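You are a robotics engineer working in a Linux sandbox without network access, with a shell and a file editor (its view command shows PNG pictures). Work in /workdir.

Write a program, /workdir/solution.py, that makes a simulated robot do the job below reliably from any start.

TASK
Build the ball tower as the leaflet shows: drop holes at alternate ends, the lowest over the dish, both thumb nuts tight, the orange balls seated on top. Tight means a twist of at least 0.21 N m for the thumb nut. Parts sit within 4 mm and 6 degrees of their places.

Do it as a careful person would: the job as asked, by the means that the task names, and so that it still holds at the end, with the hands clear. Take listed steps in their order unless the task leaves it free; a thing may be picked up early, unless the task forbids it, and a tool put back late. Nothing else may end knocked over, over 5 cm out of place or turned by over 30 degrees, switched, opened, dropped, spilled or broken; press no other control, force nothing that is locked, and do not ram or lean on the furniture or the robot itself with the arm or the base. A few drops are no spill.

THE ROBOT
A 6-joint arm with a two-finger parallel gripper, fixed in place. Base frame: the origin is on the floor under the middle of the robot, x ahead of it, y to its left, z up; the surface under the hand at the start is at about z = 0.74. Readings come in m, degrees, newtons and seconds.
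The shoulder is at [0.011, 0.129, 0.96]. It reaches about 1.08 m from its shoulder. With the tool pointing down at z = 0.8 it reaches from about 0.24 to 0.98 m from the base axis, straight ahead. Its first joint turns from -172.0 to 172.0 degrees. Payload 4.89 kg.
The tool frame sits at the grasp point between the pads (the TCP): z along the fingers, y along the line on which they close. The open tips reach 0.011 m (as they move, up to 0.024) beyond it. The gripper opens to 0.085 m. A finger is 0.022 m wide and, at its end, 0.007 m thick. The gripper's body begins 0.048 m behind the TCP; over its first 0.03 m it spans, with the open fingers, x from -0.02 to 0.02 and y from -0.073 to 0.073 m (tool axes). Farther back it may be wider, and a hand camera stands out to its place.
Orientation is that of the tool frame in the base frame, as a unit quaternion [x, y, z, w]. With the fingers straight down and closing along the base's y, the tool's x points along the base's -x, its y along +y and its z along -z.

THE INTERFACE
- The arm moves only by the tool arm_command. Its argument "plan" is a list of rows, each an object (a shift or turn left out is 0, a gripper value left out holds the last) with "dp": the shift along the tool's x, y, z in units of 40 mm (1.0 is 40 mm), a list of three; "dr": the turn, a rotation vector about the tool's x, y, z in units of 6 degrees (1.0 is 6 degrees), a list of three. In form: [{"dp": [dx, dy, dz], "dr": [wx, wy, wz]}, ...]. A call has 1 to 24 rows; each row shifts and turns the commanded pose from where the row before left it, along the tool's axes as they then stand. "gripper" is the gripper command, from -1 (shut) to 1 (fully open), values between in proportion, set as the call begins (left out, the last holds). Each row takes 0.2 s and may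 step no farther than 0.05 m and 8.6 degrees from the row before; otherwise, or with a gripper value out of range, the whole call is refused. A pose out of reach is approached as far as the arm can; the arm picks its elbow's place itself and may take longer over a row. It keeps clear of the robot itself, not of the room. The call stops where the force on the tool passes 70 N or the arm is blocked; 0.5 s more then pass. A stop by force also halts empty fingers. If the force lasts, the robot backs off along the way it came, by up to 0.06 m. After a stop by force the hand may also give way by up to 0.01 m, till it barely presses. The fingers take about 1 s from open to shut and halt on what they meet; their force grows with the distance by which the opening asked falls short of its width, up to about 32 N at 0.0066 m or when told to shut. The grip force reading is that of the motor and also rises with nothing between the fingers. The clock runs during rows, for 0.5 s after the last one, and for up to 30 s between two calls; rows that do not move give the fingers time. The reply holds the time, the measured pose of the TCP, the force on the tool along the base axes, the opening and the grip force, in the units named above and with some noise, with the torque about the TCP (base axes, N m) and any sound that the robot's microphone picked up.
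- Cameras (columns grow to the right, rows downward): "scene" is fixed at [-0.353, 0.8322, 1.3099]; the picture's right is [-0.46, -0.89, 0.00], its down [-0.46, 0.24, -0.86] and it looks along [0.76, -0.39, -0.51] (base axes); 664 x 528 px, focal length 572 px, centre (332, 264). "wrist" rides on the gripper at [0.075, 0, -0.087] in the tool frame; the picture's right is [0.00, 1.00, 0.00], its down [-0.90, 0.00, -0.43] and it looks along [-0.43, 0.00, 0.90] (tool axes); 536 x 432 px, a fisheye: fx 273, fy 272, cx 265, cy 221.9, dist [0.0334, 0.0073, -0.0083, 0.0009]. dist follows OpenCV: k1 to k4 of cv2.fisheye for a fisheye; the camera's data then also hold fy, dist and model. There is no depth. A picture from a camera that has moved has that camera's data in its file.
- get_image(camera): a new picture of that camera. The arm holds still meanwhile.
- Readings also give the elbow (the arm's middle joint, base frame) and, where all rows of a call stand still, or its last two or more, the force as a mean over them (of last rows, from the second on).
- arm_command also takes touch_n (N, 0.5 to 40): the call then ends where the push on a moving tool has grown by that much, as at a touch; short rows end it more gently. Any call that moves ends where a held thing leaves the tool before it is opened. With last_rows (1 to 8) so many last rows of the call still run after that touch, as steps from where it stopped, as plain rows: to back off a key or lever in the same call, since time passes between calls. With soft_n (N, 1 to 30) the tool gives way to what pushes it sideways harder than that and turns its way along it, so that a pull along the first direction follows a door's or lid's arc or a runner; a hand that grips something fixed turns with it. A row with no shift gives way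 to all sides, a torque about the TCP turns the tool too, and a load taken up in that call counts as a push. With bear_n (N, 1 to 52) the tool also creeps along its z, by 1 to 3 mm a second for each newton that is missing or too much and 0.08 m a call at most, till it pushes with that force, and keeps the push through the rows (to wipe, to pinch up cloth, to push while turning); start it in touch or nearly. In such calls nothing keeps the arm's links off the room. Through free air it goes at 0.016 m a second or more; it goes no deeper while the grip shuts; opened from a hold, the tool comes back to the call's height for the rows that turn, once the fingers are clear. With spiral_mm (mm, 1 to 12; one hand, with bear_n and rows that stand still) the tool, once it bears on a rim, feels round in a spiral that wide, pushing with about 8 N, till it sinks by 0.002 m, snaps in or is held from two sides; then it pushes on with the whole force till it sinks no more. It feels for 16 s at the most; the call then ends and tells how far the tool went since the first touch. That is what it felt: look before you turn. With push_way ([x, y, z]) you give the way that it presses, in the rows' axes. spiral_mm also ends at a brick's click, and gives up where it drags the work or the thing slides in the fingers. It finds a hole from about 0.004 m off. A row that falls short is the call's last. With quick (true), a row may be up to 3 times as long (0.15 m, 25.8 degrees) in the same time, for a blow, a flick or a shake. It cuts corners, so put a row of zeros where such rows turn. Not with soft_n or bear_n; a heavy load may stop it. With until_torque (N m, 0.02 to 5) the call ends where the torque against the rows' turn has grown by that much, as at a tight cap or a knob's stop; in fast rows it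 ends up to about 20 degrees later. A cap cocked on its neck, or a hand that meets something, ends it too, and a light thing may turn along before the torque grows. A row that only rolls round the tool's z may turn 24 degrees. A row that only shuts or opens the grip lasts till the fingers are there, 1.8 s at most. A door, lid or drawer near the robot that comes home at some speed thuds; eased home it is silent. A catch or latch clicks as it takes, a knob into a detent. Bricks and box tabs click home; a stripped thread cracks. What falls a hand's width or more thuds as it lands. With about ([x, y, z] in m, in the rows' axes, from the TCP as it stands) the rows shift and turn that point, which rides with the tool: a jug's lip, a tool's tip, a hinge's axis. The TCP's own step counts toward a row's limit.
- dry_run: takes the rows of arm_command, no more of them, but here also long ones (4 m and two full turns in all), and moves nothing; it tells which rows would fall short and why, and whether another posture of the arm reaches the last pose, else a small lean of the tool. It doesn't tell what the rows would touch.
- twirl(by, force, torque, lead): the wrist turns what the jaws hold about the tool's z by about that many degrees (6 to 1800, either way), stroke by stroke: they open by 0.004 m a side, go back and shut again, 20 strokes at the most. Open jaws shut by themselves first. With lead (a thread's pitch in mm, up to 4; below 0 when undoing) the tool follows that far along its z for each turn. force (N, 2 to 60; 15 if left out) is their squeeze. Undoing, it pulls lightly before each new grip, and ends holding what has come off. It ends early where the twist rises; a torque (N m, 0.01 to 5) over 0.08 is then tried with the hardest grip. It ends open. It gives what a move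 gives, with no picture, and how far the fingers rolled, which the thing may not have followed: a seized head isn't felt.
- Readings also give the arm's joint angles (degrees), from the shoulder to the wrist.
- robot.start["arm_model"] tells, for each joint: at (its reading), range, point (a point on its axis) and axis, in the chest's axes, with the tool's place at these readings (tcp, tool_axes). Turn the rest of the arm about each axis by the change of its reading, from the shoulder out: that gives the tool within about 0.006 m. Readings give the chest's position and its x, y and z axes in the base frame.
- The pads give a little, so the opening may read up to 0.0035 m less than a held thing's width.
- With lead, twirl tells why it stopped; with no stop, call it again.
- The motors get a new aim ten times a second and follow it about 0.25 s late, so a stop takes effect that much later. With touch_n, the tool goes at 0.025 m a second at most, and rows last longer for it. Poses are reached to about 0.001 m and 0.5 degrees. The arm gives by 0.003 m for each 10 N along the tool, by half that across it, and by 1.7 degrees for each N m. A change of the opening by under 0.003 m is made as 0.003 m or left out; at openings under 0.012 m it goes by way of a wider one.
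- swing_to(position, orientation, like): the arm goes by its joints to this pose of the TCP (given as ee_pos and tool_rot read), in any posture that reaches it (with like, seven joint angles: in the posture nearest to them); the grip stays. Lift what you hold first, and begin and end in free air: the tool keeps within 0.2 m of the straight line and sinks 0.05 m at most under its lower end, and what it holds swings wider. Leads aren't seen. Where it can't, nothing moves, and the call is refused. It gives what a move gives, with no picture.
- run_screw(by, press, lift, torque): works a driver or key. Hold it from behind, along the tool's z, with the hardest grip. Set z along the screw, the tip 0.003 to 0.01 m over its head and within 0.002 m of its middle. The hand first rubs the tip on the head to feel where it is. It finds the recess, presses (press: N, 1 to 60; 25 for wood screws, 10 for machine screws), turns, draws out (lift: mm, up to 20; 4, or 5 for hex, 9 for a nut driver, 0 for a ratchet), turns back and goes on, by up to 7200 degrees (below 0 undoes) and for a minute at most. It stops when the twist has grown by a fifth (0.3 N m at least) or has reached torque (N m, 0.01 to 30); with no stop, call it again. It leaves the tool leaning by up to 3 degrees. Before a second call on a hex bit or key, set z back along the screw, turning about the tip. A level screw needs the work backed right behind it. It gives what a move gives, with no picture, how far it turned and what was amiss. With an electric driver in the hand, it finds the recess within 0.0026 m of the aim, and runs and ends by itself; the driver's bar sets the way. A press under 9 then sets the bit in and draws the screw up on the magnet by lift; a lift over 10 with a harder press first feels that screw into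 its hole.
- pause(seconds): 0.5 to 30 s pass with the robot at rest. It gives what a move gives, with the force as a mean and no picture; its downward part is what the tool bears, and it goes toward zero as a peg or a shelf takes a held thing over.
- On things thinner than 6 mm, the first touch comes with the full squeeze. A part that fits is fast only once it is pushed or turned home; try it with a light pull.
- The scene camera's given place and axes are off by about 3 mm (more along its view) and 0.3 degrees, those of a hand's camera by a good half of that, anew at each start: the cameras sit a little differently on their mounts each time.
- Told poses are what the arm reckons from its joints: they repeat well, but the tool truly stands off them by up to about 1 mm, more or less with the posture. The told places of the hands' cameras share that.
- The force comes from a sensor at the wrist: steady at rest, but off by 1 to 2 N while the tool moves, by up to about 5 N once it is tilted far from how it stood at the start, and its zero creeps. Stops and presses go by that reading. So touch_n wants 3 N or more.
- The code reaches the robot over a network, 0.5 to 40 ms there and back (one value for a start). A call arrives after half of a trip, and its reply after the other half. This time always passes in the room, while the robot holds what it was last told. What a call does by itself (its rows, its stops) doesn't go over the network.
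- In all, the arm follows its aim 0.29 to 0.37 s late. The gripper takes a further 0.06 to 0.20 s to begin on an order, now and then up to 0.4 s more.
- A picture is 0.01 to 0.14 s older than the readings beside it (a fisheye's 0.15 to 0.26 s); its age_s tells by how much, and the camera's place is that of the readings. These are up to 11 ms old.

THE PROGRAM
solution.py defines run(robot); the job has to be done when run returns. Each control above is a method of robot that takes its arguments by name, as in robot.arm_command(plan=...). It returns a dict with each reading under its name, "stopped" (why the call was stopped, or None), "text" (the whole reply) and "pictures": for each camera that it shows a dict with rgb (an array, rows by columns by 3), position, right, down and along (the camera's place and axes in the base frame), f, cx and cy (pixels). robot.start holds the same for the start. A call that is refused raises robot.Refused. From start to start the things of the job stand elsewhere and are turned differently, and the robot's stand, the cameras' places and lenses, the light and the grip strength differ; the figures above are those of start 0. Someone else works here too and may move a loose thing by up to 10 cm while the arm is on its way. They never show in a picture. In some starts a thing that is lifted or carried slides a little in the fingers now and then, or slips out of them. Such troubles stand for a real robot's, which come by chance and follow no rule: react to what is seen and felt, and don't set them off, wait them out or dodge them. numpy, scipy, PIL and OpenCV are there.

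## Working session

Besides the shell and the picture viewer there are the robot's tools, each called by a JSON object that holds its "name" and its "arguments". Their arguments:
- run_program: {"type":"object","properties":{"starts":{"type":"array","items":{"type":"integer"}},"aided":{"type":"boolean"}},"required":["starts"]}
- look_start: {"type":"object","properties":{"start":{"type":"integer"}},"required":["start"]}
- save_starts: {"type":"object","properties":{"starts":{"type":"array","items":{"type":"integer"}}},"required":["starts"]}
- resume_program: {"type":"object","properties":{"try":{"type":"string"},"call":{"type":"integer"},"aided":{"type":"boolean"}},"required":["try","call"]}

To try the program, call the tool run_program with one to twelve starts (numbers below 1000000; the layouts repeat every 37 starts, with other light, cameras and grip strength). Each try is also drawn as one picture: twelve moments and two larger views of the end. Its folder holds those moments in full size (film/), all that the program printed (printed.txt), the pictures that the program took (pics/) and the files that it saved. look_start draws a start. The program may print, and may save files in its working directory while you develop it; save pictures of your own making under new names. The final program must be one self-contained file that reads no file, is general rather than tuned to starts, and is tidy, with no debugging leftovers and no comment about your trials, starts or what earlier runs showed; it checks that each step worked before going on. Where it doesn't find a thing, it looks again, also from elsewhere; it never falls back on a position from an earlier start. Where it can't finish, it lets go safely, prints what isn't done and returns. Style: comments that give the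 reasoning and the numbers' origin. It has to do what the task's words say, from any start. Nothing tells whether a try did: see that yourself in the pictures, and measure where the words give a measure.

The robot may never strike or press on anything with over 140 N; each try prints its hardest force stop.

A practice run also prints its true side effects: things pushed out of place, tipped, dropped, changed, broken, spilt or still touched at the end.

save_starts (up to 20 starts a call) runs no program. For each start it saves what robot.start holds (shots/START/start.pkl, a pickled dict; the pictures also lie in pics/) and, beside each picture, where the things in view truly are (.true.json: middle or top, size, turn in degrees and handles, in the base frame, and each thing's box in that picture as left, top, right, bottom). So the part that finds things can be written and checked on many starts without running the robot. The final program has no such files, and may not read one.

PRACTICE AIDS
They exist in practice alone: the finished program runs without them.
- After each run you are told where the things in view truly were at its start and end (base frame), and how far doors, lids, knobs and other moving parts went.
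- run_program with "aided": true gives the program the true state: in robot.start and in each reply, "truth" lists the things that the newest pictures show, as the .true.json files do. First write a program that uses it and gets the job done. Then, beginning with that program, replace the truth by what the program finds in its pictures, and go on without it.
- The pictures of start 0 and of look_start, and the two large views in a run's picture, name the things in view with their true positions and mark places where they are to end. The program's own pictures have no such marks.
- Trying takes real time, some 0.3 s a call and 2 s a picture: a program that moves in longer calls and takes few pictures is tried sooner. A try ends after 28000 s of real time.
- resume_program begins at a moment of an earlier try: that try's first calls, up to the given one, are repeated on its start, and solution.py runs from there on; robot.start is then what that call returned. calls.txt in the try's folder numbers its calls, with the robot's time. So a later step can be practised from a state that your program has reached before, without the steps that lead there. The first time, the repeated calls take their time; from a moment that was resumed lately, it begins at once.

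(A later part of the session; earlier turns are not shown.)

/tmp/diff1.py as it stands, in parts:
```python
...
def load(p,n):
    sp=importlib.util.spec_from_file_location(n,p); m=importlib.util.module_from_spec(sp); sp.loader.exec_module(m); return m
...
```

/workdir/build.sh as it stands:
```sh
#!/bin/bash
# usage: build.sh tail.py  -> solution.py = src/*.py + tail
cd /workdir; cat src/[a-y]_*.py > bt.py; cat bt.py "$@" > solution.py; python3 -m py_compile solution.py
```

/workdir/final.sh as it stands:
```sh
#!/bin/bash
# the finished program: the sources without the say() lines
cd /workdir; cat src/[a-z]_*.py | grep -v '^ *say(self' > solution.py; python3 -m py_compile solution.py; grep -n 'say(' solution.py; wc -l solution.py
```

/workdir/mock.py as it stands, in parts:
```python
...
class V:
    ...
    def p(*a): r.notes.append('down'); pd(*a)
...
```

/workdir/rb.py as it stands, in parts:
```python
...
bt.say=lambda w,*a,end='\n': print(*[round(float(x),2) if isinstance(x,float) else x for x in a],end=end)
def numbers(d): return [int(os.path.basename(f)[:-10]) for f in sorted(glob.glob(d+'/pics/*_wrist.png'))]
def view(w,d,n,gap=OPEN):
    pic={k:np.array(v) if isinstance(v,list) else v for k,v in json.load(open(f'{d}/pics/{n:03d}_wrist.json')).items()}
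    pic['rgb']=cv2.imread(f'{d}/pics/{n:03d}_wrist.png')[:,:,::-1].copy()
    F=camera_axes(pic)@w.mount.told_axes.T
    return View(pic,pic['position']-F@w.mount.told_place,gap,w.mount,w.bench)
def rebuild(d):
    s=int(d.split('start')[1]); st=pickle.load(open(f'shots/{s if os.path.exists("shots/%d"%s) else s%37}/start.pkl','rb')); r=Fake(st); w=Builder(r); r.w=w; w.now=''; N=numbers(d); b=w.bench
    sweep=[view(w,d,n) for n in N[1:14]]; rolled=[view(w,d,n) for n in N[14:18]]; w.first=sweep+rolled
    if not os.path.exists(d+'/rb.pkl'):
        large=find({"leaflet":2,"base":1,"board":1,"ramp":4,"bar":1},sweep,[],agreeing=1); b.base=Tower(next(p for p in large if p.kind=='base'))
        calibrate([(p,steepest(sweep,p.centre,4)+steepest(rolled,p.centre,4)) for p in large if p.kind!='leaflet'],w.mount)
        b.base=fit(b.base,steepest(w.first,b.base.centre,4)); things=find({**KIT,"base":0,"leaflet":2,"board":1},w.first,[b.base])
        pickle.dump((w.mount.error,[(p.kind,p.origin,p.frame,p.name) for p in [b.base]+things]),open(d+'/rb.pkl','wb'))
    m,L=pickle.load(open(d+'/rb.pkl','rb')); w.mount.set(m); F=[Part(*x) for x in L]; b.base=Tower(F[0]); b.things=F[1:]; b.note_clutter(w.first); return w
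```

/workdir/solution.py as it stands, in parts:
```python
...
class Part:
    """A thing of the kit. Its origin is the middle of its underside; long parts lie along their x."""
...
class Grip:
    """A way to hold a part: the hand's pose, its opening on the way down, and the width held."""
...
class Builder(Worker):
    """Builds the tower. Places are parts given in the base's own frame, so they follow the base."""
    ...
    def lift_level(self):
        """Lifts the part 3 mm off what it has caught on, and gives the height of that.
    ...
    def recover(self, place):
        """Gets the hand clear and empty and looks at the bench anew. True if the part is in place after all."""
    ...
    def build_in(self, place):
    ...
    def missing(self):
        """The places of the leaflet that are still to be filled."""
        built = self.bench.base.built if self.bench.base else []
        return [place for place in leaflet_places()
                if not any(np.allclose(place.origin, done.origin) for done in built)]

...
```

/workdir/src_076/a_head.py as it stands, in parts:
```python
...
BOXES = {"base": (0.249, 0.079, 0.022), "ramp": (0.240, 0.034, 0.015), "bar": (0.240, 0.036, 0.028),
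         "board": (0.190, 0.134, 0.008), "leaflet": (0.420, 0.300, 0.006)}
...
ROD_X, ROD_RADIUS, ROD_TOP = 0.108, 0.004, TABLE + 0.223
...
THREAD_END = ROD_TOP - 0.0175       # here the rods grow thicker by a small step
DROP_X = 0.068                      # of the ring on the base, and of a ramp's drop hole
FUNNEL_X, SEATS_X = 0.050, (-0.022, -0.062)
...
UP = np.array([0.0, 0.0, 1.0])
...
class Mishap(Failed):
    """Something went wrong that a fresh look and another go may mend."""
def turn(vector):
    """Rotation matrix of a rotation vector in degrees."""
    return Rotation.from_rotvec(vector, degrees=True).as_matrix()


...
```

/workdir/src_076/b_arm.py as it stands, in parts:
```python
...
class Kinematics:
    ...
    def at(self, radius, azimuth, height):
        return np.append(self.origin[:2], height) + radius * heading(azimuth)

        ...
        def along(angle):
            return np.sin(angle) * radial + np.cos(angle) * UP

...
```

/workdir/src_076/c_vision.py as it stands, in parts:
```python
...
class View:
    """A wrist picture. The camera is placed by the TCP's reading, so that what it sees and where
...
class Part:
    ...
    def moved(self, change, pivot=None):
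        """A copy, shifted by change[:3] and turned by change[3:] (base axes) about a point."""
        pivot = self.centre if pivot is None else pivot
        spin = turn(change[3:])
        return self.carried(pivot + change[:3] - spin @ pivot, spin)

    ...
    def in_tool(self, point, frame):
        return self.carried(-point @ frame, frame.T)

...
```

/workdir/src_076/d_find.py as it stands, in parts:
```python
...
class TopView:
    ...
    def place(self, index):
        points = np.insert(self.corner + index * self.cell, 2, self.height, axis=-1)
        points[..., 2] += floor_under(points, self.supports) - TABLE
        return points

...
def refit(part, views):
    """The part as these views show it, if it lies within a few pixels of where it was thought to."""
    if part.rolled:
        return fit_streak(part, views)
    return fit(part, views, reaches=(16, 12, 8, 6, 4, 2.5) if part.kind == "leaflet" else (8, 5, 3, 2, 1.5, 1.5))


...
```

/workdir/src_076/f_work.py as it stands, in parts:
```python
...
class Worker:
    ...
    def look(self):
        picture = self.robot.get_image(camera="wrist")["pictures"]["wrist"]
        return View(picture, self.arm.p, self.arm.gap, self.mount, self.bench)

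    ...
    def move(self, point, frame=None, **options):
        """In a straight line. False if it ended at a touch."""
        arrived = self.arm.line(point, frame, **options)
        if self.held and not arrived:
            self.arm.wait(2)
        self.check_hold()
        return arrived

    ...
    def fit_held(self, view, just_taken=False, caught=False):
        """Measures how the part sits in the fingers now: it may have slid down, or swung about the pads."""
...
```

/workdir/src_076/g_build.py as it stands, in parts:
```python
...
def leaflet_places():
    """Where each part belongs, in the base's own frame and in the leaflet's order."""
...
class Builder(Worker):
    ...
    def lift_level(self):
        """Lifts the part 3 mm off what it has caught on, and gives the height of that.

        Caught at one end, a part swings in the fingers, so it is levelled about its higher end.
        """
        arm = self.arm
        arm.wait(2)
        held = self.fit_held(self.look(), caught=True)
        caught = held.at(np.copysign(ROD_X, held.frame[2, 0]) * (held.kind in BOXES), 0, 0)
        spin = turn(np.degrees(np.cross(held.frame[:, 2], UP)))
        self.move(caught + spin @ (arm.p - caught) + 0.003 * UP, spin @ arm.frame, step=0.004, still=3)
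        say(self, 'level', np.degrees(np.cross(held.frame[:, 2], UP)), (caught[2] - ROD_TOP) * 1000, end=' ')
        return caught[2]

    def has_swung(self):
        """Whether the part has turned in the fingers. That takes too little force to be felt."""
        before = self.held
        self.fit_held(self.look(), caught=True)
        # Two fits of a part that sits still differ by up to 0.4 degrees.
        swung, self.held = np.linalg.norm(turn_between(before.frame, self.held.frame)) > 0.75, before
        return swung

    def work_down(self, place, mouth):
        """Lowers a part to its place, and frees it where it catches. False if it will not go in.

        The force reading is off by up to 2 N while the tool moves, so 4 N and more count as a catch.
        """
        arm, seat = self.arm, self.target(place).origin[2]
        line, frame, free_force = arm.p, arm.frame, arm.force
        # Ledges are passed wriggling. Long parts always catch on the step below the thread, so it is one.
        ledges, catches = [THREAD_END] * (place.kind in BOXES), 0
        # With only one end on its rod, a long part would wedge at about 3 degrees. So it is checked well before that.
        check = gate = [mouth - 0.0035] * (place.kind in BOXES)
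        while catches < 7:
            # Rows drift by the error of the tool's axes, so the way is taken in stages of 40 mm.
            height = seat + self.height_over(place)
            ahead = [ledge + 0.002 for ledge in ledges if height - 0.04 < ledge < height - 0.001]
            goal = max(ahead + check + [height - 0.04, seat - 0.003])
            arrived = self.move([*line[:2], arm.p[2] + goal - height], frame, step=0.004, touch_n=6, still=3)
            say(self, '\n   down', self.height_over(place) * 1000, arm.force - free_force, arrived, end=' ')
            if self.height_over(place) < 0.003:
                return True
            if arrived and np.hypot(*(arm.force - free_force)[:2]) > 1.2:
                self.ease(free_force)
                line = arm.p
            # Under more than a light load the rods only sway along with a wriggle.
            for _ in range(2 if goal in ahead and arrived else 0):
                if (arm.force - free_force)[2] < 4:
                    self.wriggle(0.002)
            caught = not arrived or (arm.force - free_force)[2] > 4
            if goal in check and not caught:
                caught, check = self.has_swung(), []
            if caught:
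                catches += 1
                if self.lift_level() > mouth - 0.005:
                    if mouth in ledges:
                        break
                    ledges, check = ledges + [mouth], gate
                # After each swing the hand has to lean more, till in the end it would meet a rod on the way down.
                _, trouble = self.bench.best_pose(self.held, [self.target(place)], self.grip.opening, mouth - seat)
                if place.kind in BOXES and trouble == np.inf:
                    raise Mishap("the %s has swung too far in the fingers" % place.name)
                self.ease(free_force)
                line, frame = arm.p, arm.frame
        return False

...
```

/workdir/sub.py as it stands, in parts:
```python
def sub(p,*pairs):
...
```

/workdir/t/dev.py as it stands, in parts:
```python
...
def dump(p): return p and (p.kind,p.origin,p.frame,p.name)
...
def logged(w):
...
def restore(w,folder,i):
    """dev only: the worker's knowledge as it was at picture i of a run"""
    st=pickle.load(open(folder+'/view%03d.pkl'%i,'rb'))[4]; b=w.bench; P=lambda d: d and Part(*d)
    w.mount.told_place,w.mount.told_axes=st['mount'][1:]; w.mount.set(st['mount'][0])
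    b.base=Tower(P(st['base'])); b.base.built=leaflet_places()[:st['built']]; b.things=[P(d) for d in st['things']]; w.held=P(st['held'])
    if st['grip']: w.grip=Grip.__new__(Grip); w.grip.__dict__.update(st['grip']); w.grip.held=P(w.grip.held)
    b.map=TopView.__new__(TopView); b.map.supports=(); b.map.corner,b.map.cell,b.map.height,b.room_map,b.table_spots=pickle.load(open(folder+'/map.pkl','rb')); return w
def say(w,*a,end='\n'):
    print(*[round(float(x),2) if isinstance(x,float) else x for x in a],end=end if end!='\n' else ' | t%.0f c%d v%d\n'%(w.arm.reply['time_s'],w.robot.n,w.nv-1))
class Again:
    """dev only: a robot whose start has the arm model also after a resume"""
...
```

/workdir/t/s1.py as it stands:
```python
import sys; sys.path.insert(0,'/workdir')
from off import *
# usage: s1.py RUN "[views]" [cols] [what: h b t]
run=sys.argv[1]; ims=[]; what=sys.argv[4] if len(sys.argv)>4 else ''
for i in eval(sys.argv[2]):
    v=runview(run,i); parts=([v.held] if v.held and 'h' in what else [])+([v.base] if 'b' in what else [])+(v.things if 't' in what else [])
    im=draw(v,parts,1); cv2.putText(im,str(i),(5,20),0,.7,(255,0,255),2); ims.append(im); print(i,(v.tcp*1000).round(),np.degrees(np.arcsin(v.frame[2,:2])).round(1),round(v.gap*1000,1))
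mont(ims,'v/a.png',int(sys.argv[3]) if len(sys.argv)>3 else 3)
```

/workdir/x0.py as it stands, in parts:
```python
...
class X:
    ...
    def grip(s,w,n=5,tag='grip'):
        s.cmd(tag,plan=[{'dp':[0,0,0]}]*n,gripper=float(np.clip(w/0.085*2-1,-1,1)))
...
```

View /workdir/v/a.png

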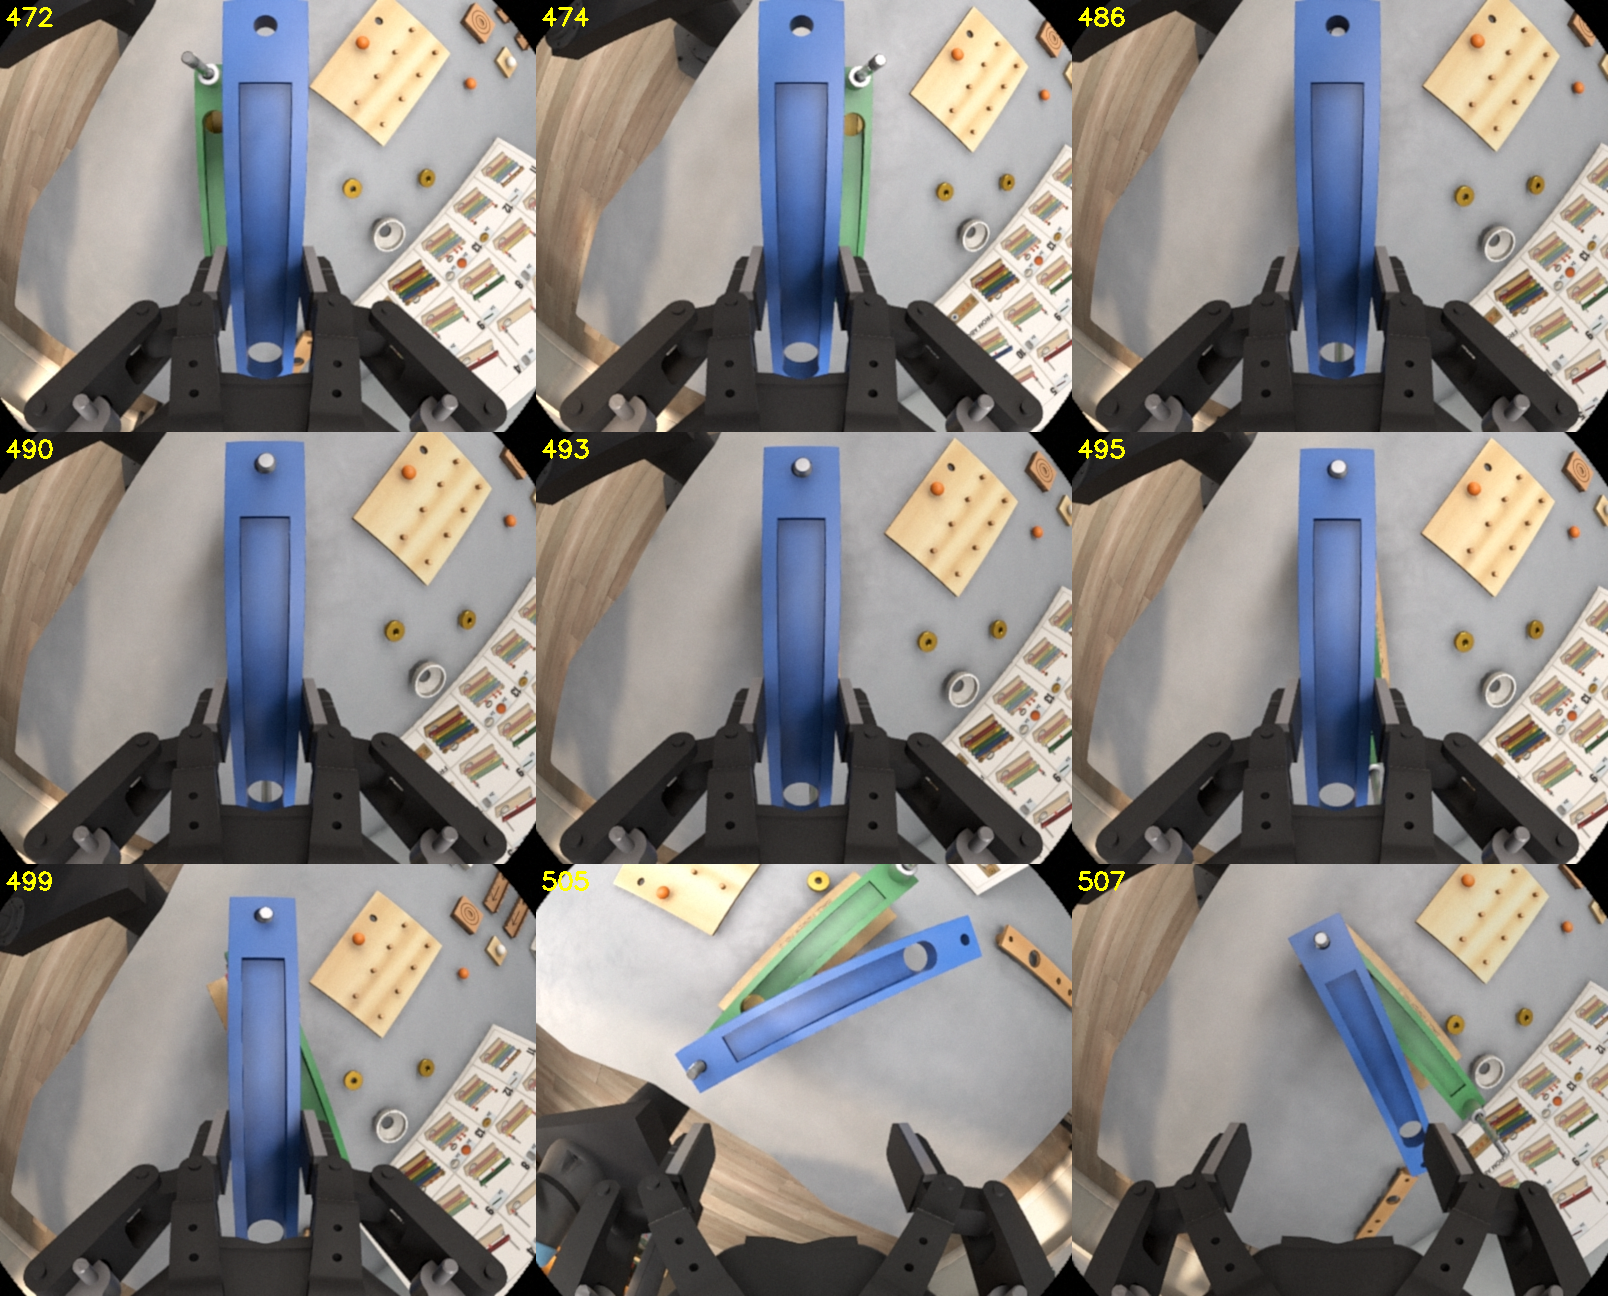

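{"name": "save_starts", "arguments": {"starts": [215]}}

```text
shots/215: start.pkl, pics/000_scene.true.json, pics/000_wrist.true.json
```

```bash
cd /workdir && cat t/r6.py t/e12.py t/dev.py; cat resume.txt; sed -n '/^class Arm/,$p' src/b_arm.py; grep -h "level \[" runs/05[0136]*/printed.txt | grep -o "level \[[^]]*\] [-0-9.]*" | awk '{gsub(/[][]/," "); t=sqrt($2*$2+$3*$3); printf "%.1f/%.0f ", t, $5}' | fold -w 200
```

```text
"""state files for resuming a plain run: r6.py RUN_startS built pic 'names still loose'"""
import sys; sys.path.insert(0,'/workdir')
from rb import *
d='runs/'+sys.argv[1]; w=rebuild(d); b=w.bench; keep=sys.argv[4].split()+['leaflet','board']
dump=lambda p:(p.kind,p.origin,p.frame,p.name)
st=dict(held=None,grip=None,base=dump(b.base),built=int(sys.argv[2]),things=[dump(p) for p in b.things if p.name in keep],mount=(w.mount.error,w.mount.told_place,w.mount.told_axes))
pickle.dump((0,0,0,0,st),open(d+'/view000.pkl','wb')); pickle.dump((b.map.corner,b.map.cell,b.map.height,np.float32(b.room_map),b.table_spots),open(d+'/map.pkl','wb'))
G=[l for l in open(d+'/calls.txt') if 'get_image' in l]; N=numbers(d)[1:]; print(len(G),len(N),G[N.index(int(sys.argv[3]))])

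def run(robot):
    """dev: resume from /workdir/resume.txt: start -> (folder, view, recover first?, parts to add)"""
    s=int(os.getcwd().split('start')[1].split('_')[0]); folder,v,rec,more=eval(open('/workdir/resume.txt').read())[s]
    w=restore(logged(Builder(Again(robot))),'/workdir/runs/%s_start%d'%(folder,s),v); b=w.bench; t0=time.process_time(); res='DONE'
    try:
        if rec:
            w.held=None
            b.things=[p for p in b.things if not (isinstance(rec,str) and p.name==rec)]
            w.recover(w.missing()[0])
        for place in w.missing()[:more]: w.build_in(place)
    except Failed as e:
        res='FAILED %s'%e; say(w,res); w.look()
    print(' '*3000); print(res,'cpu %.0f'%(time.process_time()-t0))

import pickle,glob,time,os
np.set_printoptions(legacy='1.25',precision=2,suppress=True,linewidth=200)
def loaded(robot,cls=Worker):
    """dev only: a worker with the saved survey of this start"""
    s=int(os.getcwd().split('start')[1].split('_')[0]); f=sorted(glob.glob('/workdir/runs/0[014][812]_start%d/log.pkl'%s))[-1]
    w=cls(robot); m,L=pickle.load(open(f.replace('log.pkl','found.pkl'),'rb')); L0=pickle.load(open(f,'rb'))[0]; w.mount=Mount(*L0[0][1:4]); w.mount.set(m)
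    F=[Part(k,o,fr,n) for k,o,fr,n,_ in L]; w.bench.base=Tower([p for p in F if p.kind=='base'][0]); w.bench.things=[p for p in F if p.kind!='base']
    V=[View(pic,p,gap,w.mount,w.bench) for tag,pic,p,Fr,gap in L0 if tag in 'sb']; w.bench.note_clutter(V)
    w.arm.line([*w.arm.p[:2], TRAVEL]); return logged(w)
def dump(p): return p and (p.kind,p.origin,p.frame,p.name)
def state(w):
    b=w.bench; return dict(held=dump(w.held),base=dump(b.base),built=b.base and len(b.base.built),things=[dump(p) for p in b.things],mount=(w.mount.error,w.mount.told_place,w.mount.told_axes),
        grip=w.grip and dict(w.grip.__dict__,held=dump(w.grip.held),part=None),calls=w.robot.n,truth=w.robot.truth)
class Counted:
    def __init__(s,r): s.r=r; s.n=0; s.truth=None; s.start=r.start; s.Refused=r.Refused
    def __getattr__(s,k):
        f=getattr(s.r,k)
        def g(**a):
            r=f(**a); s.n+=1; s.truth=r.get('truth')
            for l in r['text'].split('\n'):
                if l.startswith(('heard','the ','out of')) and not (l=='heard: thud' and 'gripper' in a and a['gripper']>-.5): print('[%s]'%l[:50],end=' ')
            return r
        return g
def logged(w):
    w.nv=0; look=w.look; w.robot=w.arm.robot=Counted(w.robot)
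    def lk(*a,**k):
        v=look(*a,**k); d=dict(v.data); d['rgb']=cv2.imencode('.png',d['rgb'])[1]
        pickle.dump((d,v.tcp,v.frame,w.arm.gap,state(w)),open('view%03d.pkl'%w.nv,'wb')); w.nv+=1
        if w.bench.map is not None and not os.path.exists('map.pkl'):
            b=w.bench; pickle.dump((b.map.corner,b.map.cell,b.map.height,np.float32(b.room_map),b.table_spots),open('map.pkl','wb'))
        return v
    w.look=lk; return w
def restore(w,folder,i):
    """dev only: the worker's knowledge as it was at picture i of a run"""
    st=pickle.load(open(folder+'/view%03d.pkl'%i,'rb'))[4]; b=w.bench; P=lambda d: d and Part(*d)
    w.mount.told_place,w.mount.told_axes=st['mount'][1:]; w.mount.set(st['mount'][0])
    b.base=Tower(P(st['base'])); b.base.built=leaflet_places()[:st['built']]; b.things=[P(d) for d in st['things']]; w.held=P(st['held'])
    if st['grip']: w.grip=Grip.__new__(Grip); w.grip.__dict__.update(st['grip']); w.grip.held=P(w.grip.held)
    b.map=TopView.__new__(TopView); b.map.supports=(); b.map.corner,b.map.cell,b.map.height,b.room_map,b.table_spots=pickle.load(open(folder+'/map.pkl','rb')); return w
def say(w,*a,end='\n'):
    print(*[round(float(x),2) if isinstance(x,float) else x for x in a],end=end if end!='\n' else ' | t%.0f c%d v%d\n'%(w.arm.reply['time_s'],w.robot.n,w.nv-1))
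class Again:
    """dev only: a robot whose start has the arm model also after a resume"""
    def __init__(s,robot):
        n=int(os.getcwd().split('start')[1].split('_')[0]); s.r=robot; s0=pickle.load(open('/workdir/shots/%d/start.pkl'%(n%37),'rb'))
        s.start={**s0,**robot.start,'pictures':s0['pictures']}
    def __getattr__(s,k): return getattr(s.r,k)
{213:('072',0,1,1),214:('072',0,1,1)}
class Arm:
    """Moves the tool and keeps the latest readings."""

    def __init__(self, robot):
        self.robot, self.kin = robot, Kinematics(robot.start)
        self.note(robot.start)

    def note(self, reply):
        self.reply = reply
        self.p = np.array(reply["ee_pos"])
        self.frame = Rotation.from_quat(reply["tool_rot"]).as_matrix()
        self.q = np.array(reply["joint angles"])[[0, 1, 3, 4, 5, 6]]
        self.gap, self.stopped = reply["finger_gap"], reply["stopped"]
        self.force = np.array(reply.get("mean force", reply["contact_force"]))
        return reply

    def follow(self, points, frames, still=0, gap=None, **options):
        """One row to each pose in turn, then rows that stand still. False if a call was stopped or fell short."""
        rows, p, frame = [], self.p, self.frame
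        for point, goal in zip(points, frames):
            rows.append({"dp": list(frame.T @ (point - p) / 0.04), "dr": list(turn_between(frame, goal) / 6)})
            p, frame = point, goal
        rows, points = rows + [{"dp": [0, 0, 0]}] * still, [*points, *[p] * still]
        if gap is not None:
            options["gripper"] = float(np.clip(2 * gap / OPEN - 1, -1, 1))
        for chunk in np.array_split(np.arange(len(rows)), (len(rows) + 23) // 24):
            self.note(self.robot.arm_command(plan=[rows[i] for i in chunk], **options))
            fell_short = "out of reach" in self.reply["text"] and np.linalg.norm(self.p - points[chunk[-1]]) > 0.004
            if self.stopped or fell_short:
                return False
        return True

    def line(self, point, frame=None, step=0.03, **options):
        frame = self.frame if frame is None else frame
        points, frames = straight_line(self.p, self.frame, np.asarray(point, float), frame, step, 6.0)
        return self.follow(points[1:], frames[1:], **options)

    def through(self, path, step=0.042, **options):
        """Along a path of joint angles, easing in and out."""
        points, frames = self.kin.pose(path)
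        # The model and the arm's own reckoning differ a little; fade that out along the way.
        points += np.linspace(1, 0, len(path))[:, None] * (self.p - points[0])
        turns = Rotation.from_matrix(frames[:-1].transpose(0, 2, 1) @ frames[1:]).magnitude()
        # Sinking at 0.055 m a second, a hand that met a rod's top would stay under 140 N.
        sinking = -np.diff(points[:, 2]) * (points[1:, 2] < TRAVEL - 0.02)
        # The other limits keep a row well under the 0.05 m and 8.6 degrees that it may have.
        cost = np.maximum.reduce([np.linalg.norm(np.diff(points, axis=0), axis=1) / step, np.degrees(turns) / 7.2,
                                  np.abs(np.diff(path, axis=0)).max(1) / 9.0, sinking / 0.011])
        done = np.concatenate([[0], np.cumsum(cost + 1e-9)])
        speeds = np.ones(int(done[-1]) + 2)
        speeds[[0, -1]] = 0.5
        marks = np.cumsum(speeds) / speeds.sum() * done[-1]
        at = [np.column_stack([np.interp(marks, done, column) for column in table.T]) for table in (points, path)]
        return self.follow(at[0], self.kin.pose(at[1])[1], **options)

    def wait(self, rows=3, **options):
        return self.follow([], [], still=rows, **options)
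0.6/0 0.4/-16 0.4/-18 0.2/-6 0.8/-6 1.4/-6 1.7/-6 1.3/-7 0.3/-6 0.4/-6 0.4/-6 0.4/-6 0.4/-6 1.1/-6 1.8/-6 0.8/-6 0.8/-6 0.5/-6 0.2/-6 0.4/-6 0.3/-7 0.4/-6 0.4/-7 0.3/-6 0.2/-7 0.2/-7 0.6/-7 0.4/-7 0.1
/-7 0.1/-7 0.3/-7 0.1/-46 0.6/-20 3.1/-17 0.3/-119 0.4/-1 3.2/-19 3.0/-89 3.6/-18 5.0/-3 3.0/-20 3.1/-20 0.5/-157 0.3/-157 0.2/-158 0.3/-160 3.6/-2 3.5/-3 0.9/1 0.9/-1 3.8/-1 3.8/-2 0.3/1 0.6/1 0.5/1 
0.8/-68 0.1/-65 0.1/-64 0.5/-67 0.2/-64 0.3/-64 4.0/-1 3.6/-3 0.2/0 0.5/1 3.1/-19 2.9/-14 0.1/-19 0.2/-18 0.3/-55 0.5/-17 0.3/-54 3.1/-19 2.4/-16 3.3/-19 0.6/-18 3.5/-18 4.6/0 3.5/-18 3.0/-19 0.4/1 0.
6/1 0.5/1 0.6/1 0.6/1 0.5/1 3.3/-18 0.4/-1 0.2/-52 0.9/-1 0.1/-86 0.6/-16 0.6/-16 4.6/0 2.8/2 2.5/-20 0.7/-16 0.9/-15 3.5/-18 2.1/-17 3.4/-18 5.7/-1 6.2/1 4.6/1 22.1/-96 0.2/-54 0.7/0 0.7/-16 3.3/-3 3
.2/-20 3.0/-20 3.0/-20 0.5/-0 0.6/-90 2.8/-20 0.3/-1 0.4/-17 1.0/-17 0.3/-1 1.0/-21 0.2/-51 0.0/-49 0.8/-58 1.0/-51 0.5/-154 0.3/-49 
```

```bash
cd /workdir && cat > /tmp/ed.py <<'E'
import sys; sys.path.insert(0,'/workdir')
from sub import sub
sub('src/g_build.py',('''        caught = held.at(np.copysign(ROD_X, held.frame[2, 0]) * (held.kind in BOXES), 0, 0)
        spin = turn(np.degrees(np.cross(held.frame[:, 2], UP)))
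''','''        high_end = np.copysign(ROD_X, held.frame[2, 0]) * (held.kind in BOXES)
        caught, spin = held.at(high_end, 0, 0), turn(np.degrees(np.cross(held.frame[:, 2], UP)))
        if high_end and abs(held.frame[2, 0]) > np.sin(np.radians(WEDGE)) and caught[2] > ROD_TOP - 0.007:
            # Its low end is wedged on a rod, and lifting would take the tower along. So the high end
            # is turned off the other rod's top, and lowered beside that till the part is level.
            low, point, frame = held.at(-high_end, 0, held.height / 2), arm.p + 0.0015 * UP, arm.frame
            say(self, 'wedged', np.degrees(np.arcsin(held.frame[2, 0])), (caught[2] - ROD_TOP) * 1000, arm.force, end=' ')
            for way in (turn(9 * UP), turn(9 * UP) @ spin):
                self.move(low + way @ (point - low), way @ frame, step=0.003, still=2)
                say(self, arm.force, self.look() and '', end=' ')
            raise Mishap("the %s went onto one rod only" % held.name)
'''),('''        # With only one end on its rod, a long part would wedge at about 3 degrees. So it is checked well before that.
        check = gate = [mouth - 0.0035] * (place.kind in BOXES)
''','''        # With only one end on its rod, a long part swings by 0.5 degrees for each millimetre. Its height is
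        # not known closely, so it is checked at three depths, to find that out before it wedges.
        checks = gates = [mouth - depth for depth in (0.0035, 0.0065, 0.0095)] * (place.kind in BOXES)
'''),('''max(ahead + check + [''','''max(ahead + checks + ['''),('''            if goal in check and not caught:
                caught, check = self.has_swung(), []
''','''            if goal in checks and not caught:
                caught, checks = self.has_swung(), checks[1:]
'''),('''ledges, check = ledges + [mouth], gate''','''ledges, checks = ledges + [mouth], gates'''))
sub('src/a_head.py',('''DROP_X = 0.068 ''','''WEDGE = 3.3                         # the tilt at which a ramp's hole, 1 mm too wide, begins to bind on a rod
DROP_X = 0.068 '''))
sub('rb.py',('''    return View(pic,pic['position']-F@w.mount.told_place,gap,w.mount,w.bench)''','''    return View(pic,pic['position']-w.offset-F@NOM,gap,w.mount,w.bench)'''),
 ('''w.now=''; N=numbers(d)''','''w.now=''; w.offset=st['pictures']['wrist']['position']-w.arm.p-w.arm.frame@NOM; print('offset',w.offset*1000); N=numbers(d)'''),
 ('''def numbers(d)''','''NOM=np.array([.075,0,-.087])
def numbers(d)'''))
E
python3 /tmp/ed.py && ./build.sh t/dev.py t/e9.py && cat > /tmp/w1.py <<'E'
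import sys; sys.path.insert(0,'/workdir')
from rb import *
d='runs/076_start215'; w=rebuild(d); b=w.bench; print(w.mount.error*[1e3,1e3,1e3,1,1,1],b.base.origin,b.base.yaw,b.base.match)
b.base.built=leaflet_places()[:12]
v=view(w,d,463,0.05); blue=[p for p in b.things if p.name=='blue'][0]; blue=refit(blue,[v]); print(blue.match,blue.origin,blue.yaw)
v=view(w,d,467,0.034); 
w.held=blue.moved(np.array([0,0,.06,0,0,0])).in_tool(v.tcp,v.frame); w.held.origin[1]=0
print(w.held.origin*1000)
class G: part=blue
w.grip=G
for n in (467,472,474,486,490,493,495):
    v=view(w,d,n,0.034); h=w.fit_held(v,just_taken=n==467,caught=n>480)
    print('\n ',n,(v.tcp*1000).round(1),'tilt',np.degrees(np.arcsin(h.frame[2,0])).round(2),'ends',[round((h.at(x,0,0)[2]-ROD_TOP)*1000,1) for x in (-ROD_X,ROD_X)], 'off',[((h.at(x,0,0)-b.base.at(-x,0,0))[:2]*1000) for x in (-ROD_X,ROD_X)])
    if n==474: pickle.dump((w.held.kind,w.held.origin,w.held.frame,w.held.name),open(d+'/held.pkl','wb'))
E
python3 /tmp/w1.py; grep -n "class Grip" -A22 src/e_bench.py
```

```text
offset [-1.   0.3 -0.5]
[ 0.34  1.15 -5.63 -0.09  0.04 -0.11] [ 0.27 -0.49  0.74] 81.92123401068413 0.0
0.8704251367453628 [ 0.24 -0.77  0.74] -135.00991435852893
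[-0.29  0.   24.94]
held 0.72 [-0.58  0.7   1.58] [ 0.04  0.62 -0.  ] 
  467 [ 237.4 -774.5  824.8] tilt -0.62 ends [np.float64(-163.5), np.float64(-165.8)] off [array([  27.39, -310.74]), array([ -94.99, -249.58])]
held 0.74 [ 0.02 -0.    0.41] [-0.04  0.19  0.01] 
  472 [ 317.  -502.  1023.9] tilt 0.45 ends [np.float64(33.2), np.float64(34.9)] off [array([45.05, -7.47]), array([44.42, -7.33])]
held 0.78 [0.03 0.01 0.38] [-0.04  0.13 -0.  ] 
  474 [ 227.6 -488.  1024. ] tilt -0.19 ends [np.float64(34.1), np.float64(33.4)] off [array([-43.58,   6.74]), array([-45.93,   7.13])]
held 0.81 [-0.04 -0.01 -0.18] [-0.06 -0.14  0.02] 
  486 [ 271.7 -495.   986.9] tilt 0.32 ends [np.float64(-3.8), np.float64(-2.6)] off [array([ 0.47, -0.51]), array([-1.58, -0.18])]
held 0.76 [-0.16  0.06 -0.14] [-0.02 -5.03 -0.19] 
  490 [ 272.  -495.   977.5] tilt 5.26 ends [np.float64(-22.4), np.float64(-2.6)] off [array([-0.06, -1.55]), array([-0.51, -0.54])]
held 0.76 [-0.11 -0.04  0.67] [-0.08 -2.31  0.13] 
  493 [ 272.2 -496.7  986.3] tilt 3.01 ends [np.float64(-9.8), np.float64(1.5)] off [array([ 0.34, -1.14]), array([-0.4 , -0.69])]
held 0.76 [0.02 0.04 0.19] [ 0.18 -1.03 -0.03] 
  495 [ 272.  -496.8  986.1] tilt 4.03 ends [np.float64(-12.1), np.float64(3.0)] off [array([-0.06, -1.45]), array([-0.5 , -0.79])]
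108:class Grip:
109-    """A way to hold a part: the hand's pose, its opening on the way down, and the width held."""
110-
111-    def __init__(self, part, spot, frame, width, bite, opening, cost=0.0):
112-        self.part, self.frame, self.width, self.opening, self.cost = part, frame, width, opening, cost
113-        # The finger tips reach 5 mm past the spot, but their lowest corner, open or shut,
114-        # stays bite above what the part rests on.
115-        corners = np.array([(x, y * (gap / 2 + 0.007), tip_reach(gap))
116-                            for x in (-0.011, 0.011) for y in (-1, 1) for gap in (width, opening)])
117-        self.point = spot - (tip_reach(width) - 0.005) * frame[:, 2]
118-        too_deep = max(0, part.floor + bite - self.point[2] - np.min(corners @ frame[2]))
119-        # Leaning pads reach lowest with a corner, so that is brought toward the spot of a lying part.
120-        slope, up = frame[2, 0], way_up(frame)
121-        aside = slope * min(0.011, too_deep / max(slope ** 2, 1e-9)) * part.lying
122-        self.point += aside * frame[:, 0] + (too_deep - aside * slope) / up[2] * up
123-        self.held = part.in_tool(self.point, frame)
124-        self.spot = (spot - part.origin) @ part.frame
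125-
126-    def is_like(self, other):
127-        return np.hypot(*(self.point - other.point)[:2]) < 0.012 and abs(self.frame[:, 1] @ other.frame[:, 1]) > 0.85
128-
129-
130-# How far above a part's underside the finger tips stay. On a spacer that clears the tray's
```

```bash
cd /workdir && grep -n "WEDGE\|checks\|gates" src/*.py | cut -c1-170 && cat > t/e17.py <<'E'

def run(robot):
    """dev: 076_start215 from call 440: the blue ramp is wedged on one rod"""
    d='/workdir/runs/076_start215'
    w=restore(logged(Builder(Again(robot))),d,0); b=w.bench; res='DONE'
    w.held=Part(*pickle.load(open(d+'/held.pkl','rb')))
    w.grip=Grip.__new__(Grip); w.grip.__dict__.update(part=Part('ramp',[.24,-.77,.74],name='blue'),width=.034,opening=.05,held=w.held)
    try:
        try:
            w.lift_level()
        except Mishap as e:
            say(w,'MISHAP',e)
        place=w.missing()[0]
        say(w,place.name,w.recover(place))
        w.build_in(place)
    except Failed as e:
        res='FAILED %s'%e; say(w,res); w.look()
    print(' '*3000); print(res)
E
python3 t/r6.py 076_start215 12 490 'bar nut ball funnel' && ./build.sh t/dev.py t/e17.py
```

```text
src/a_head.py:50:WEDGE = 3.3                         # the tilt at which a ramp's hole, 1 mm too wide, begins to bind on a rod
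src/g_build.py:142:        if high_end and abs(held.frame[2, 0]) > np.sin(np.radians(WEDGE)) and caught[2] > ROD_TOP - 0.007:
src/g_build.py:174:        checks = gates = [mouth - depth for depth in (0.0035, 0.0065, 0.0095)] * (place.kind in BOXES)
src/g_build.py:179:            goal = max(ahead + checks + [height - 0.04, seat - 0.003])
src/g_build.py:192:            if goal in checks and not caught:
src/g_build.py:193:                caught, checks = self.has_swung(), checks[1:]
src/g_build.py:199:                    ledges, checks = ledges + [mouth], gates
offset [-1.   0.3 -0.5]
160 160 440 870.0 s get_image
```

{"name": "resume_program", "arguments": {"try": "076_start215", "call": 439}}

```text
start 215: the program ran to its end; ended at 1030 s after 86 calls; force stops 0; side effects: none; picture: runs/078_start215/film.png
truly, at the start (base frame, m): tower base middle [0.273, -0.494, 0.851], turned 82.0 degrees; catch dish middle [0.648, -0.473, 0.748], turned -28.0 degrees; metal spacer middle [0.699, -0.377, 0.752], turned 19.0 degrees; metal spacer middle [0.397, -0.647, 0.752], turned 62.0 degrees; red tower ramp middle [0.122, -0.804, 0.747], turned -140.0 degrees; metal spacer middle [0.267, -0.3, 0.752], turned -62.0 degrees; metal spacer middle [0.564, -0.449, 0.752], turned -121.0 degrees; yellow tower ramp middle [0.381, -0.971, 0.747], turned 38.0 degrees; metal spacer middle [0.339, -0.655, 0.752], turned -165.0 degrees; metal spacer middle [0.497, -0.519, 0.752], turned 44.0 degrees; green tower ramp middle [-0.07, -0.663, 0.747], turned 122.0 degrees; metal spacer middle [0.432, -0.676, 0.752], turned 53.0 degrees; metal spacer middle [0.791, -0.486, 0.752], turned 160.0 degrees; blue tower ramp middle [0.239, -0.773, 0.747], turned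 -135.0 degrees; top bar middle [0.304, -0.908, 0.754], turned 62.0 degrees; orange ball middle [0.653, -0.391, 0.749], turned 153.0 degrees
truly, at the end (base frame, m): tower base middle [0.273, -0.494, 0.851], turned 82.0 degrees; catch dish middle [0.282, -0.427, 0.769], turned 9.0 degrees; metal spacer middle [0.288, -0.387, 0.851], turned -78.0 degrees; red tower ramp middle [0.273, -0.494, 0.792], turned 82.0 degrees; metal spacer middle [0.288, -0.387, 0.773], turned -161.0 degrees; yellow tower ramp middle [0.273, -0.494, 0.831], turned -98.0 degrees; metal spacer middle [0.288, -0.387, 0.812], turned -172.0 degrees; green tower ramp middle [0.272, -0.494, 0.87], turned 82.0 degrees; metal spacer middle [0.258, -0.601, 0.89], turned 35.0 degrees; metal spacer middle [0.288, -0.388, 0.89], turned 69.0 degrees; blue tower ramp middle [0.273, -0.494, 0.909], turned -98.0 degrees; top bar middle [0.304, -0.908, 0.754], turned 62.0 degrees; orange ball middle [0.653, -0.391, 0.749], turned 153.0 degrees; orange ball middle [0.47, -0.337, 0.755], turned 47.0 degrees; ball hopper middle [0.491, -0.617, 0.754], turned -63.0 degrees; thumb nut middle [0.562, -0.538, 0.747], turned -23.0 degrees
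                                                                                                                                                                                                                                                                                                                                                                                                                                                                                                                                                                                                                                                                                                                                                                                                                                                                                                                                                                                                                                                                                                                                                                                                                                                                                                                                                                                                                                                                                                                                                                                                                                                                                                                                                                                                                                                                                                                                                                                                                                                                                                                                                                                                                                                                                                                                                                                                                                                                                                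                                                                                              
DONE
```

```bash
cd /workdir; cut -c1-600 runs/078_start215/printed.txt | head -30; python3 t/s1.py 078 "[0,1,2]" 3
```

```text
held 0.76 [-0.24  0.05 -0.27] [-0.01 -5.1  -0.16] wedged 5.21 -2.8 [-0.37  0.71 -2.49] [-2.51  1.53 -2.62]  [-0.96  1.54 -0.82]  MISHAP the blue went onto one rod only | t875 c6 v2
tower (0.21137292322276818, array([ 227.  , -100.75,   -0.  ])) tower (0.7211534732280169, array([-0.87, -0.32,  0.  ])) put -0.93 | t923 c27 v9
tower (0.6007489695993965, array([ 0.6 , -0.11,  0.  ])) blue False | t958 c46 v16
take blue 0 [0. 0.] 0.85 [-0.15  0.82] gap 34.0 17.6 held 0.72 [-0.28  0.58  0.89] [0.03 0.63 0.04] low 183 175 held 0.71 [0.06 0.03 0.25] [ 0.03  0.23 -0.01] held 0.73 [-0.01  0.01  0.06] [-0.03 -0.03 -0.01] sight 0.71 [-0.22 -0.11] 0.69 settle 2 [-0.14 -0.08] -0.03 
   down 56.8 [0.26 0.18 1.22] True held 0.78 [-0.01 -0.01 -0.08] [-0.   -0.12  0.02] 
   down 53.6 [0.47 0.37 0.38] True held 0.79 [-0.03 -0.01 -0.18] [ 0.01 -0.19  0.  ] 
   down 50.7 [2.47 0.18 1.  ] True ease [-0.01  0.36 -0.08] held 0.77 [-0.02 -0.04 -0.23] [ 0.04 -0.21  0.02] 
   down 44.9 [-0.09 -0.06  0.39] True 
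   down 34.4 [-0.04  0.85  0.91] False held 0.71 [-0.12  0.03 -0.47] [-0.03 -3.95  0.  ] level [ 3.58 -0.43  0.  ] -18.3 
   down 43.83 [ 0.63 -0.03 -0.4 ] True 
   down 0.83 [ 0.21 -0.24  0.14] True 
 SEATED blue 0.74/0.9  | t1030 c86 v25
                                                                                                                                                                                                                                                                                                                                                                                                                                                                                                                                                                                                                        
DONE
0 [ 272. -495.  977.] [ 4.8 -0.4] 34.0
1 [ 288. -496.  978.] [ 4.8 -0.3] 34.0
2 [ 289. -499.  970.] [ 9.7 -0.6] 34.0
```

View /workdir/v/a.png

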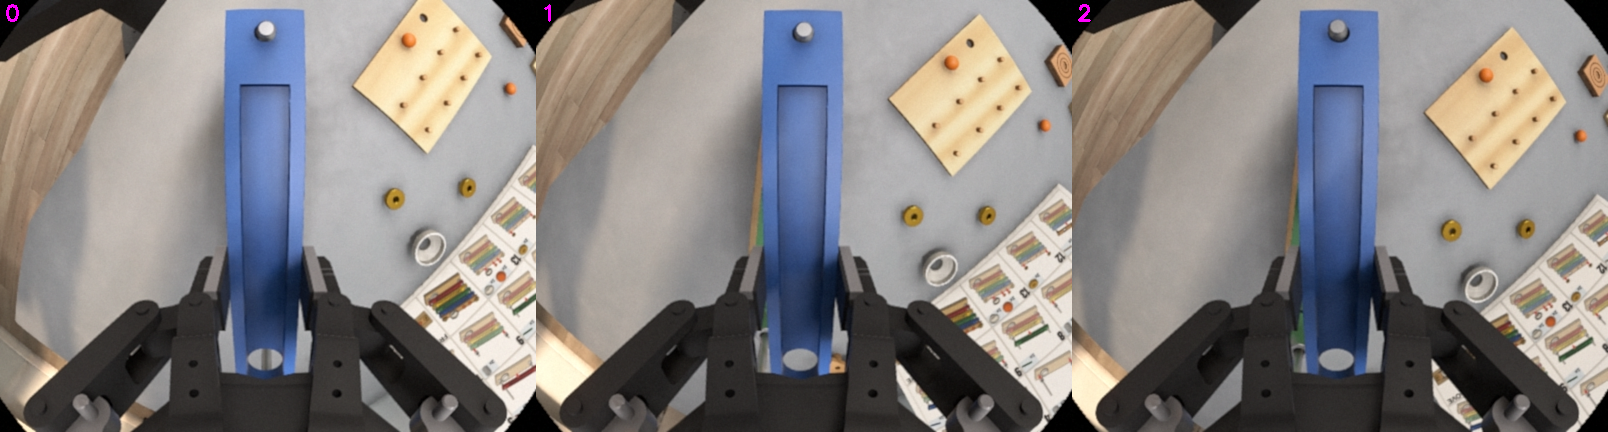

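```bash
cd /workdir && ./final.sh && awk 'length>120{print FILENAME": "FNR}' solution.py; cp solution.py final_079.py; rm -rf src_079; cp -r src src_079; sed -n '/def lift_level/,/def thread/p' solution.py; cat t/ends.py; python3 t/ends.py 076
```

```text
2345 solution.py
    def lift_level(self):
        """Lifts the part 3 mm off what it has caught on, and gives the height of that.

        Caught at one end, a part swings in the fingers, so it is levelled about its higher end.
        """
        arm = self.arm
        arm.wait(2)
        held = self.fit_held(self.look(), caught=True)
        high_end = np.copysign(ROD_X, held.frame[2, 0]) * (held.kind in BOXES)
        caught, spin = held.at(high_end, 0, 0), turn(np.degrees(np.cross(held.frame[:, 2], UP)))
        if high_end and abs(held.frame[2, 0]) > np.sin(np.radians(WEDGE)) and caught[2] > ROD_TOP - 0.007:
            # Its low end is wedged on a rod, and lifting would take the tower along. So the high end
            # is turned off the other rod's top, and lowered beside that till the part is level.
            low, point, frame = held.at(-high_end, 0, held.height / 2), arm.p + 0.0015 * UP, arm.frame
            for way in (turn(9 * UP), turn(9 * UP) @ spin):
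                self.move(low + way @ (point - low), way @ frame, step=0.003, still=2)
            raise Mishap("the %s went onto one rod only" % held.name)
        self.move(caught + spin @ (arm.p - caught) + 0.003 * UP, spin @ arm.frame, step=0.004, still=3)
        return caught[2]

    def has_swung(self):
        """Whether the part has turned in the fingers. That takes too little force to be felt."""
        before = self.held
        self.fit_held(self.look(), caught=True)
        # Two fits of a part that sits still differ by up to 0.4 degrees.
        swung, self.held = np.linalg.norm(turn_between(before.frame, self.held.frame)) > 0.75, before
        return swung

    def work_down(self, place, mouth):
        """Lowers a part to its place, and frees it where it catches. False if it will not go in.

        The force reading is off by up to 2 N while the tool moves, so 4 N and more count as a catch.
        """
        arm, seat = self.arm, self.target(place).origin[2]
        line, frame, free_force = arm.p, arm.frame, arm.force
        # Ledges are passed wriggling. Long parts always catch on the step below the thread, so it is one.
        ledges, catches = [THREAD_END] * (place.kind in BOXES), 0
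        # With only one end on its rod, a long part swings by 0.5 degrees for each millimetre. Its height is
        # not known closely, so it is checked at three depths, to find that out before it wedges.
        checks = gates = [mouth - depth for depth in (0.0035, 0.0065, 0.0095)] * (place.kind in BOXES)
        while catches < 7:
            # Rows drift by the error of the tool's axes, so the way is taken in stages of 40 mm.
            height = seat + self.height_over(place)
            ahead = [ledge + 0.002 for ledge in ledges if height - 0.04 < ledge < height - 0.001]
            goal = max(ahead + checks + [height - 0.04, seat - 0.003])
            arrived = self.move([*line[:2], arm.p[2] + goal - height], frame, step=0.004, touch_n=6, still=3)
            if self.height_over(place) < 0.003:
                return True
            if arrived and np.hypot(*(arm.force - free_force)[:2]) > 1.2:
                self.ease(free_force)
                line = arm.p
            # Under more than a light load the rods only sway along with a wriggle.
            for _ in range(2 if goal in ahead and arrived else 0):
                if (arm.force - free_force)[2] < 4:
                    self.wriggle(0.002)
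            caught = not arrived or (arm.force - free_force)[2] > 4
            if goal in checks and not caught:
                caught, checks = self.has_swung(), checks[1:]
            if caught:
                catches += 1
                if self.lift_level() > mouth - 0.005:
                    if mouth in ledges:
                        break
                    ledges, checks = ledges + [mouth], gates
                # After each swing the hand has to lean more, till in the end it would meet a rod on the way down.
                _, trouble = self.bench.best_pose(self.held, [self.target(place)], self.grip.opening, mouth - seat)
                if place.kind in BOXES and trouble == np.inf:
                    raise Mishap("the %s has swung too far in the fingers" % place.name)
                self.ease(free_force)
                line, frame = arm.p, arm.frame
        return False

    def thread(self, place, mouth=ROD_TOP):
"""end check: the program's last pictures of each try, cropped about the tower"""
import sys,glob,json,numpy as np,cv2
sys.path.insert(0,'/workdir')
run=sys.argv[1]; tiles=[]
for d in sorted(glob.glob(f'runs/{run}_start*')):
    im=cv2.imread(d+'/film.png'); big=im[600:1000,640:1280]
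    pics=sorted(glob.glob(d+'/pics/*_wrist.png'))
    t=cv2.imread(pics[-1]); t=t[:340,70:470]; t=cv2.resize(t,(400,340))
    cv2.putText(t,d[-3:],(5,25),0,.8,(0,255,255),2); tiles.append(t)
while len(tiles)%4: tiles.append(np.zeros_like(tiles[0]))
cv2.imwrite('v/a.png',np.vstack([np.hstack(tiles[i:i+4]) for i in range(0,len(tiles),4)]))
```

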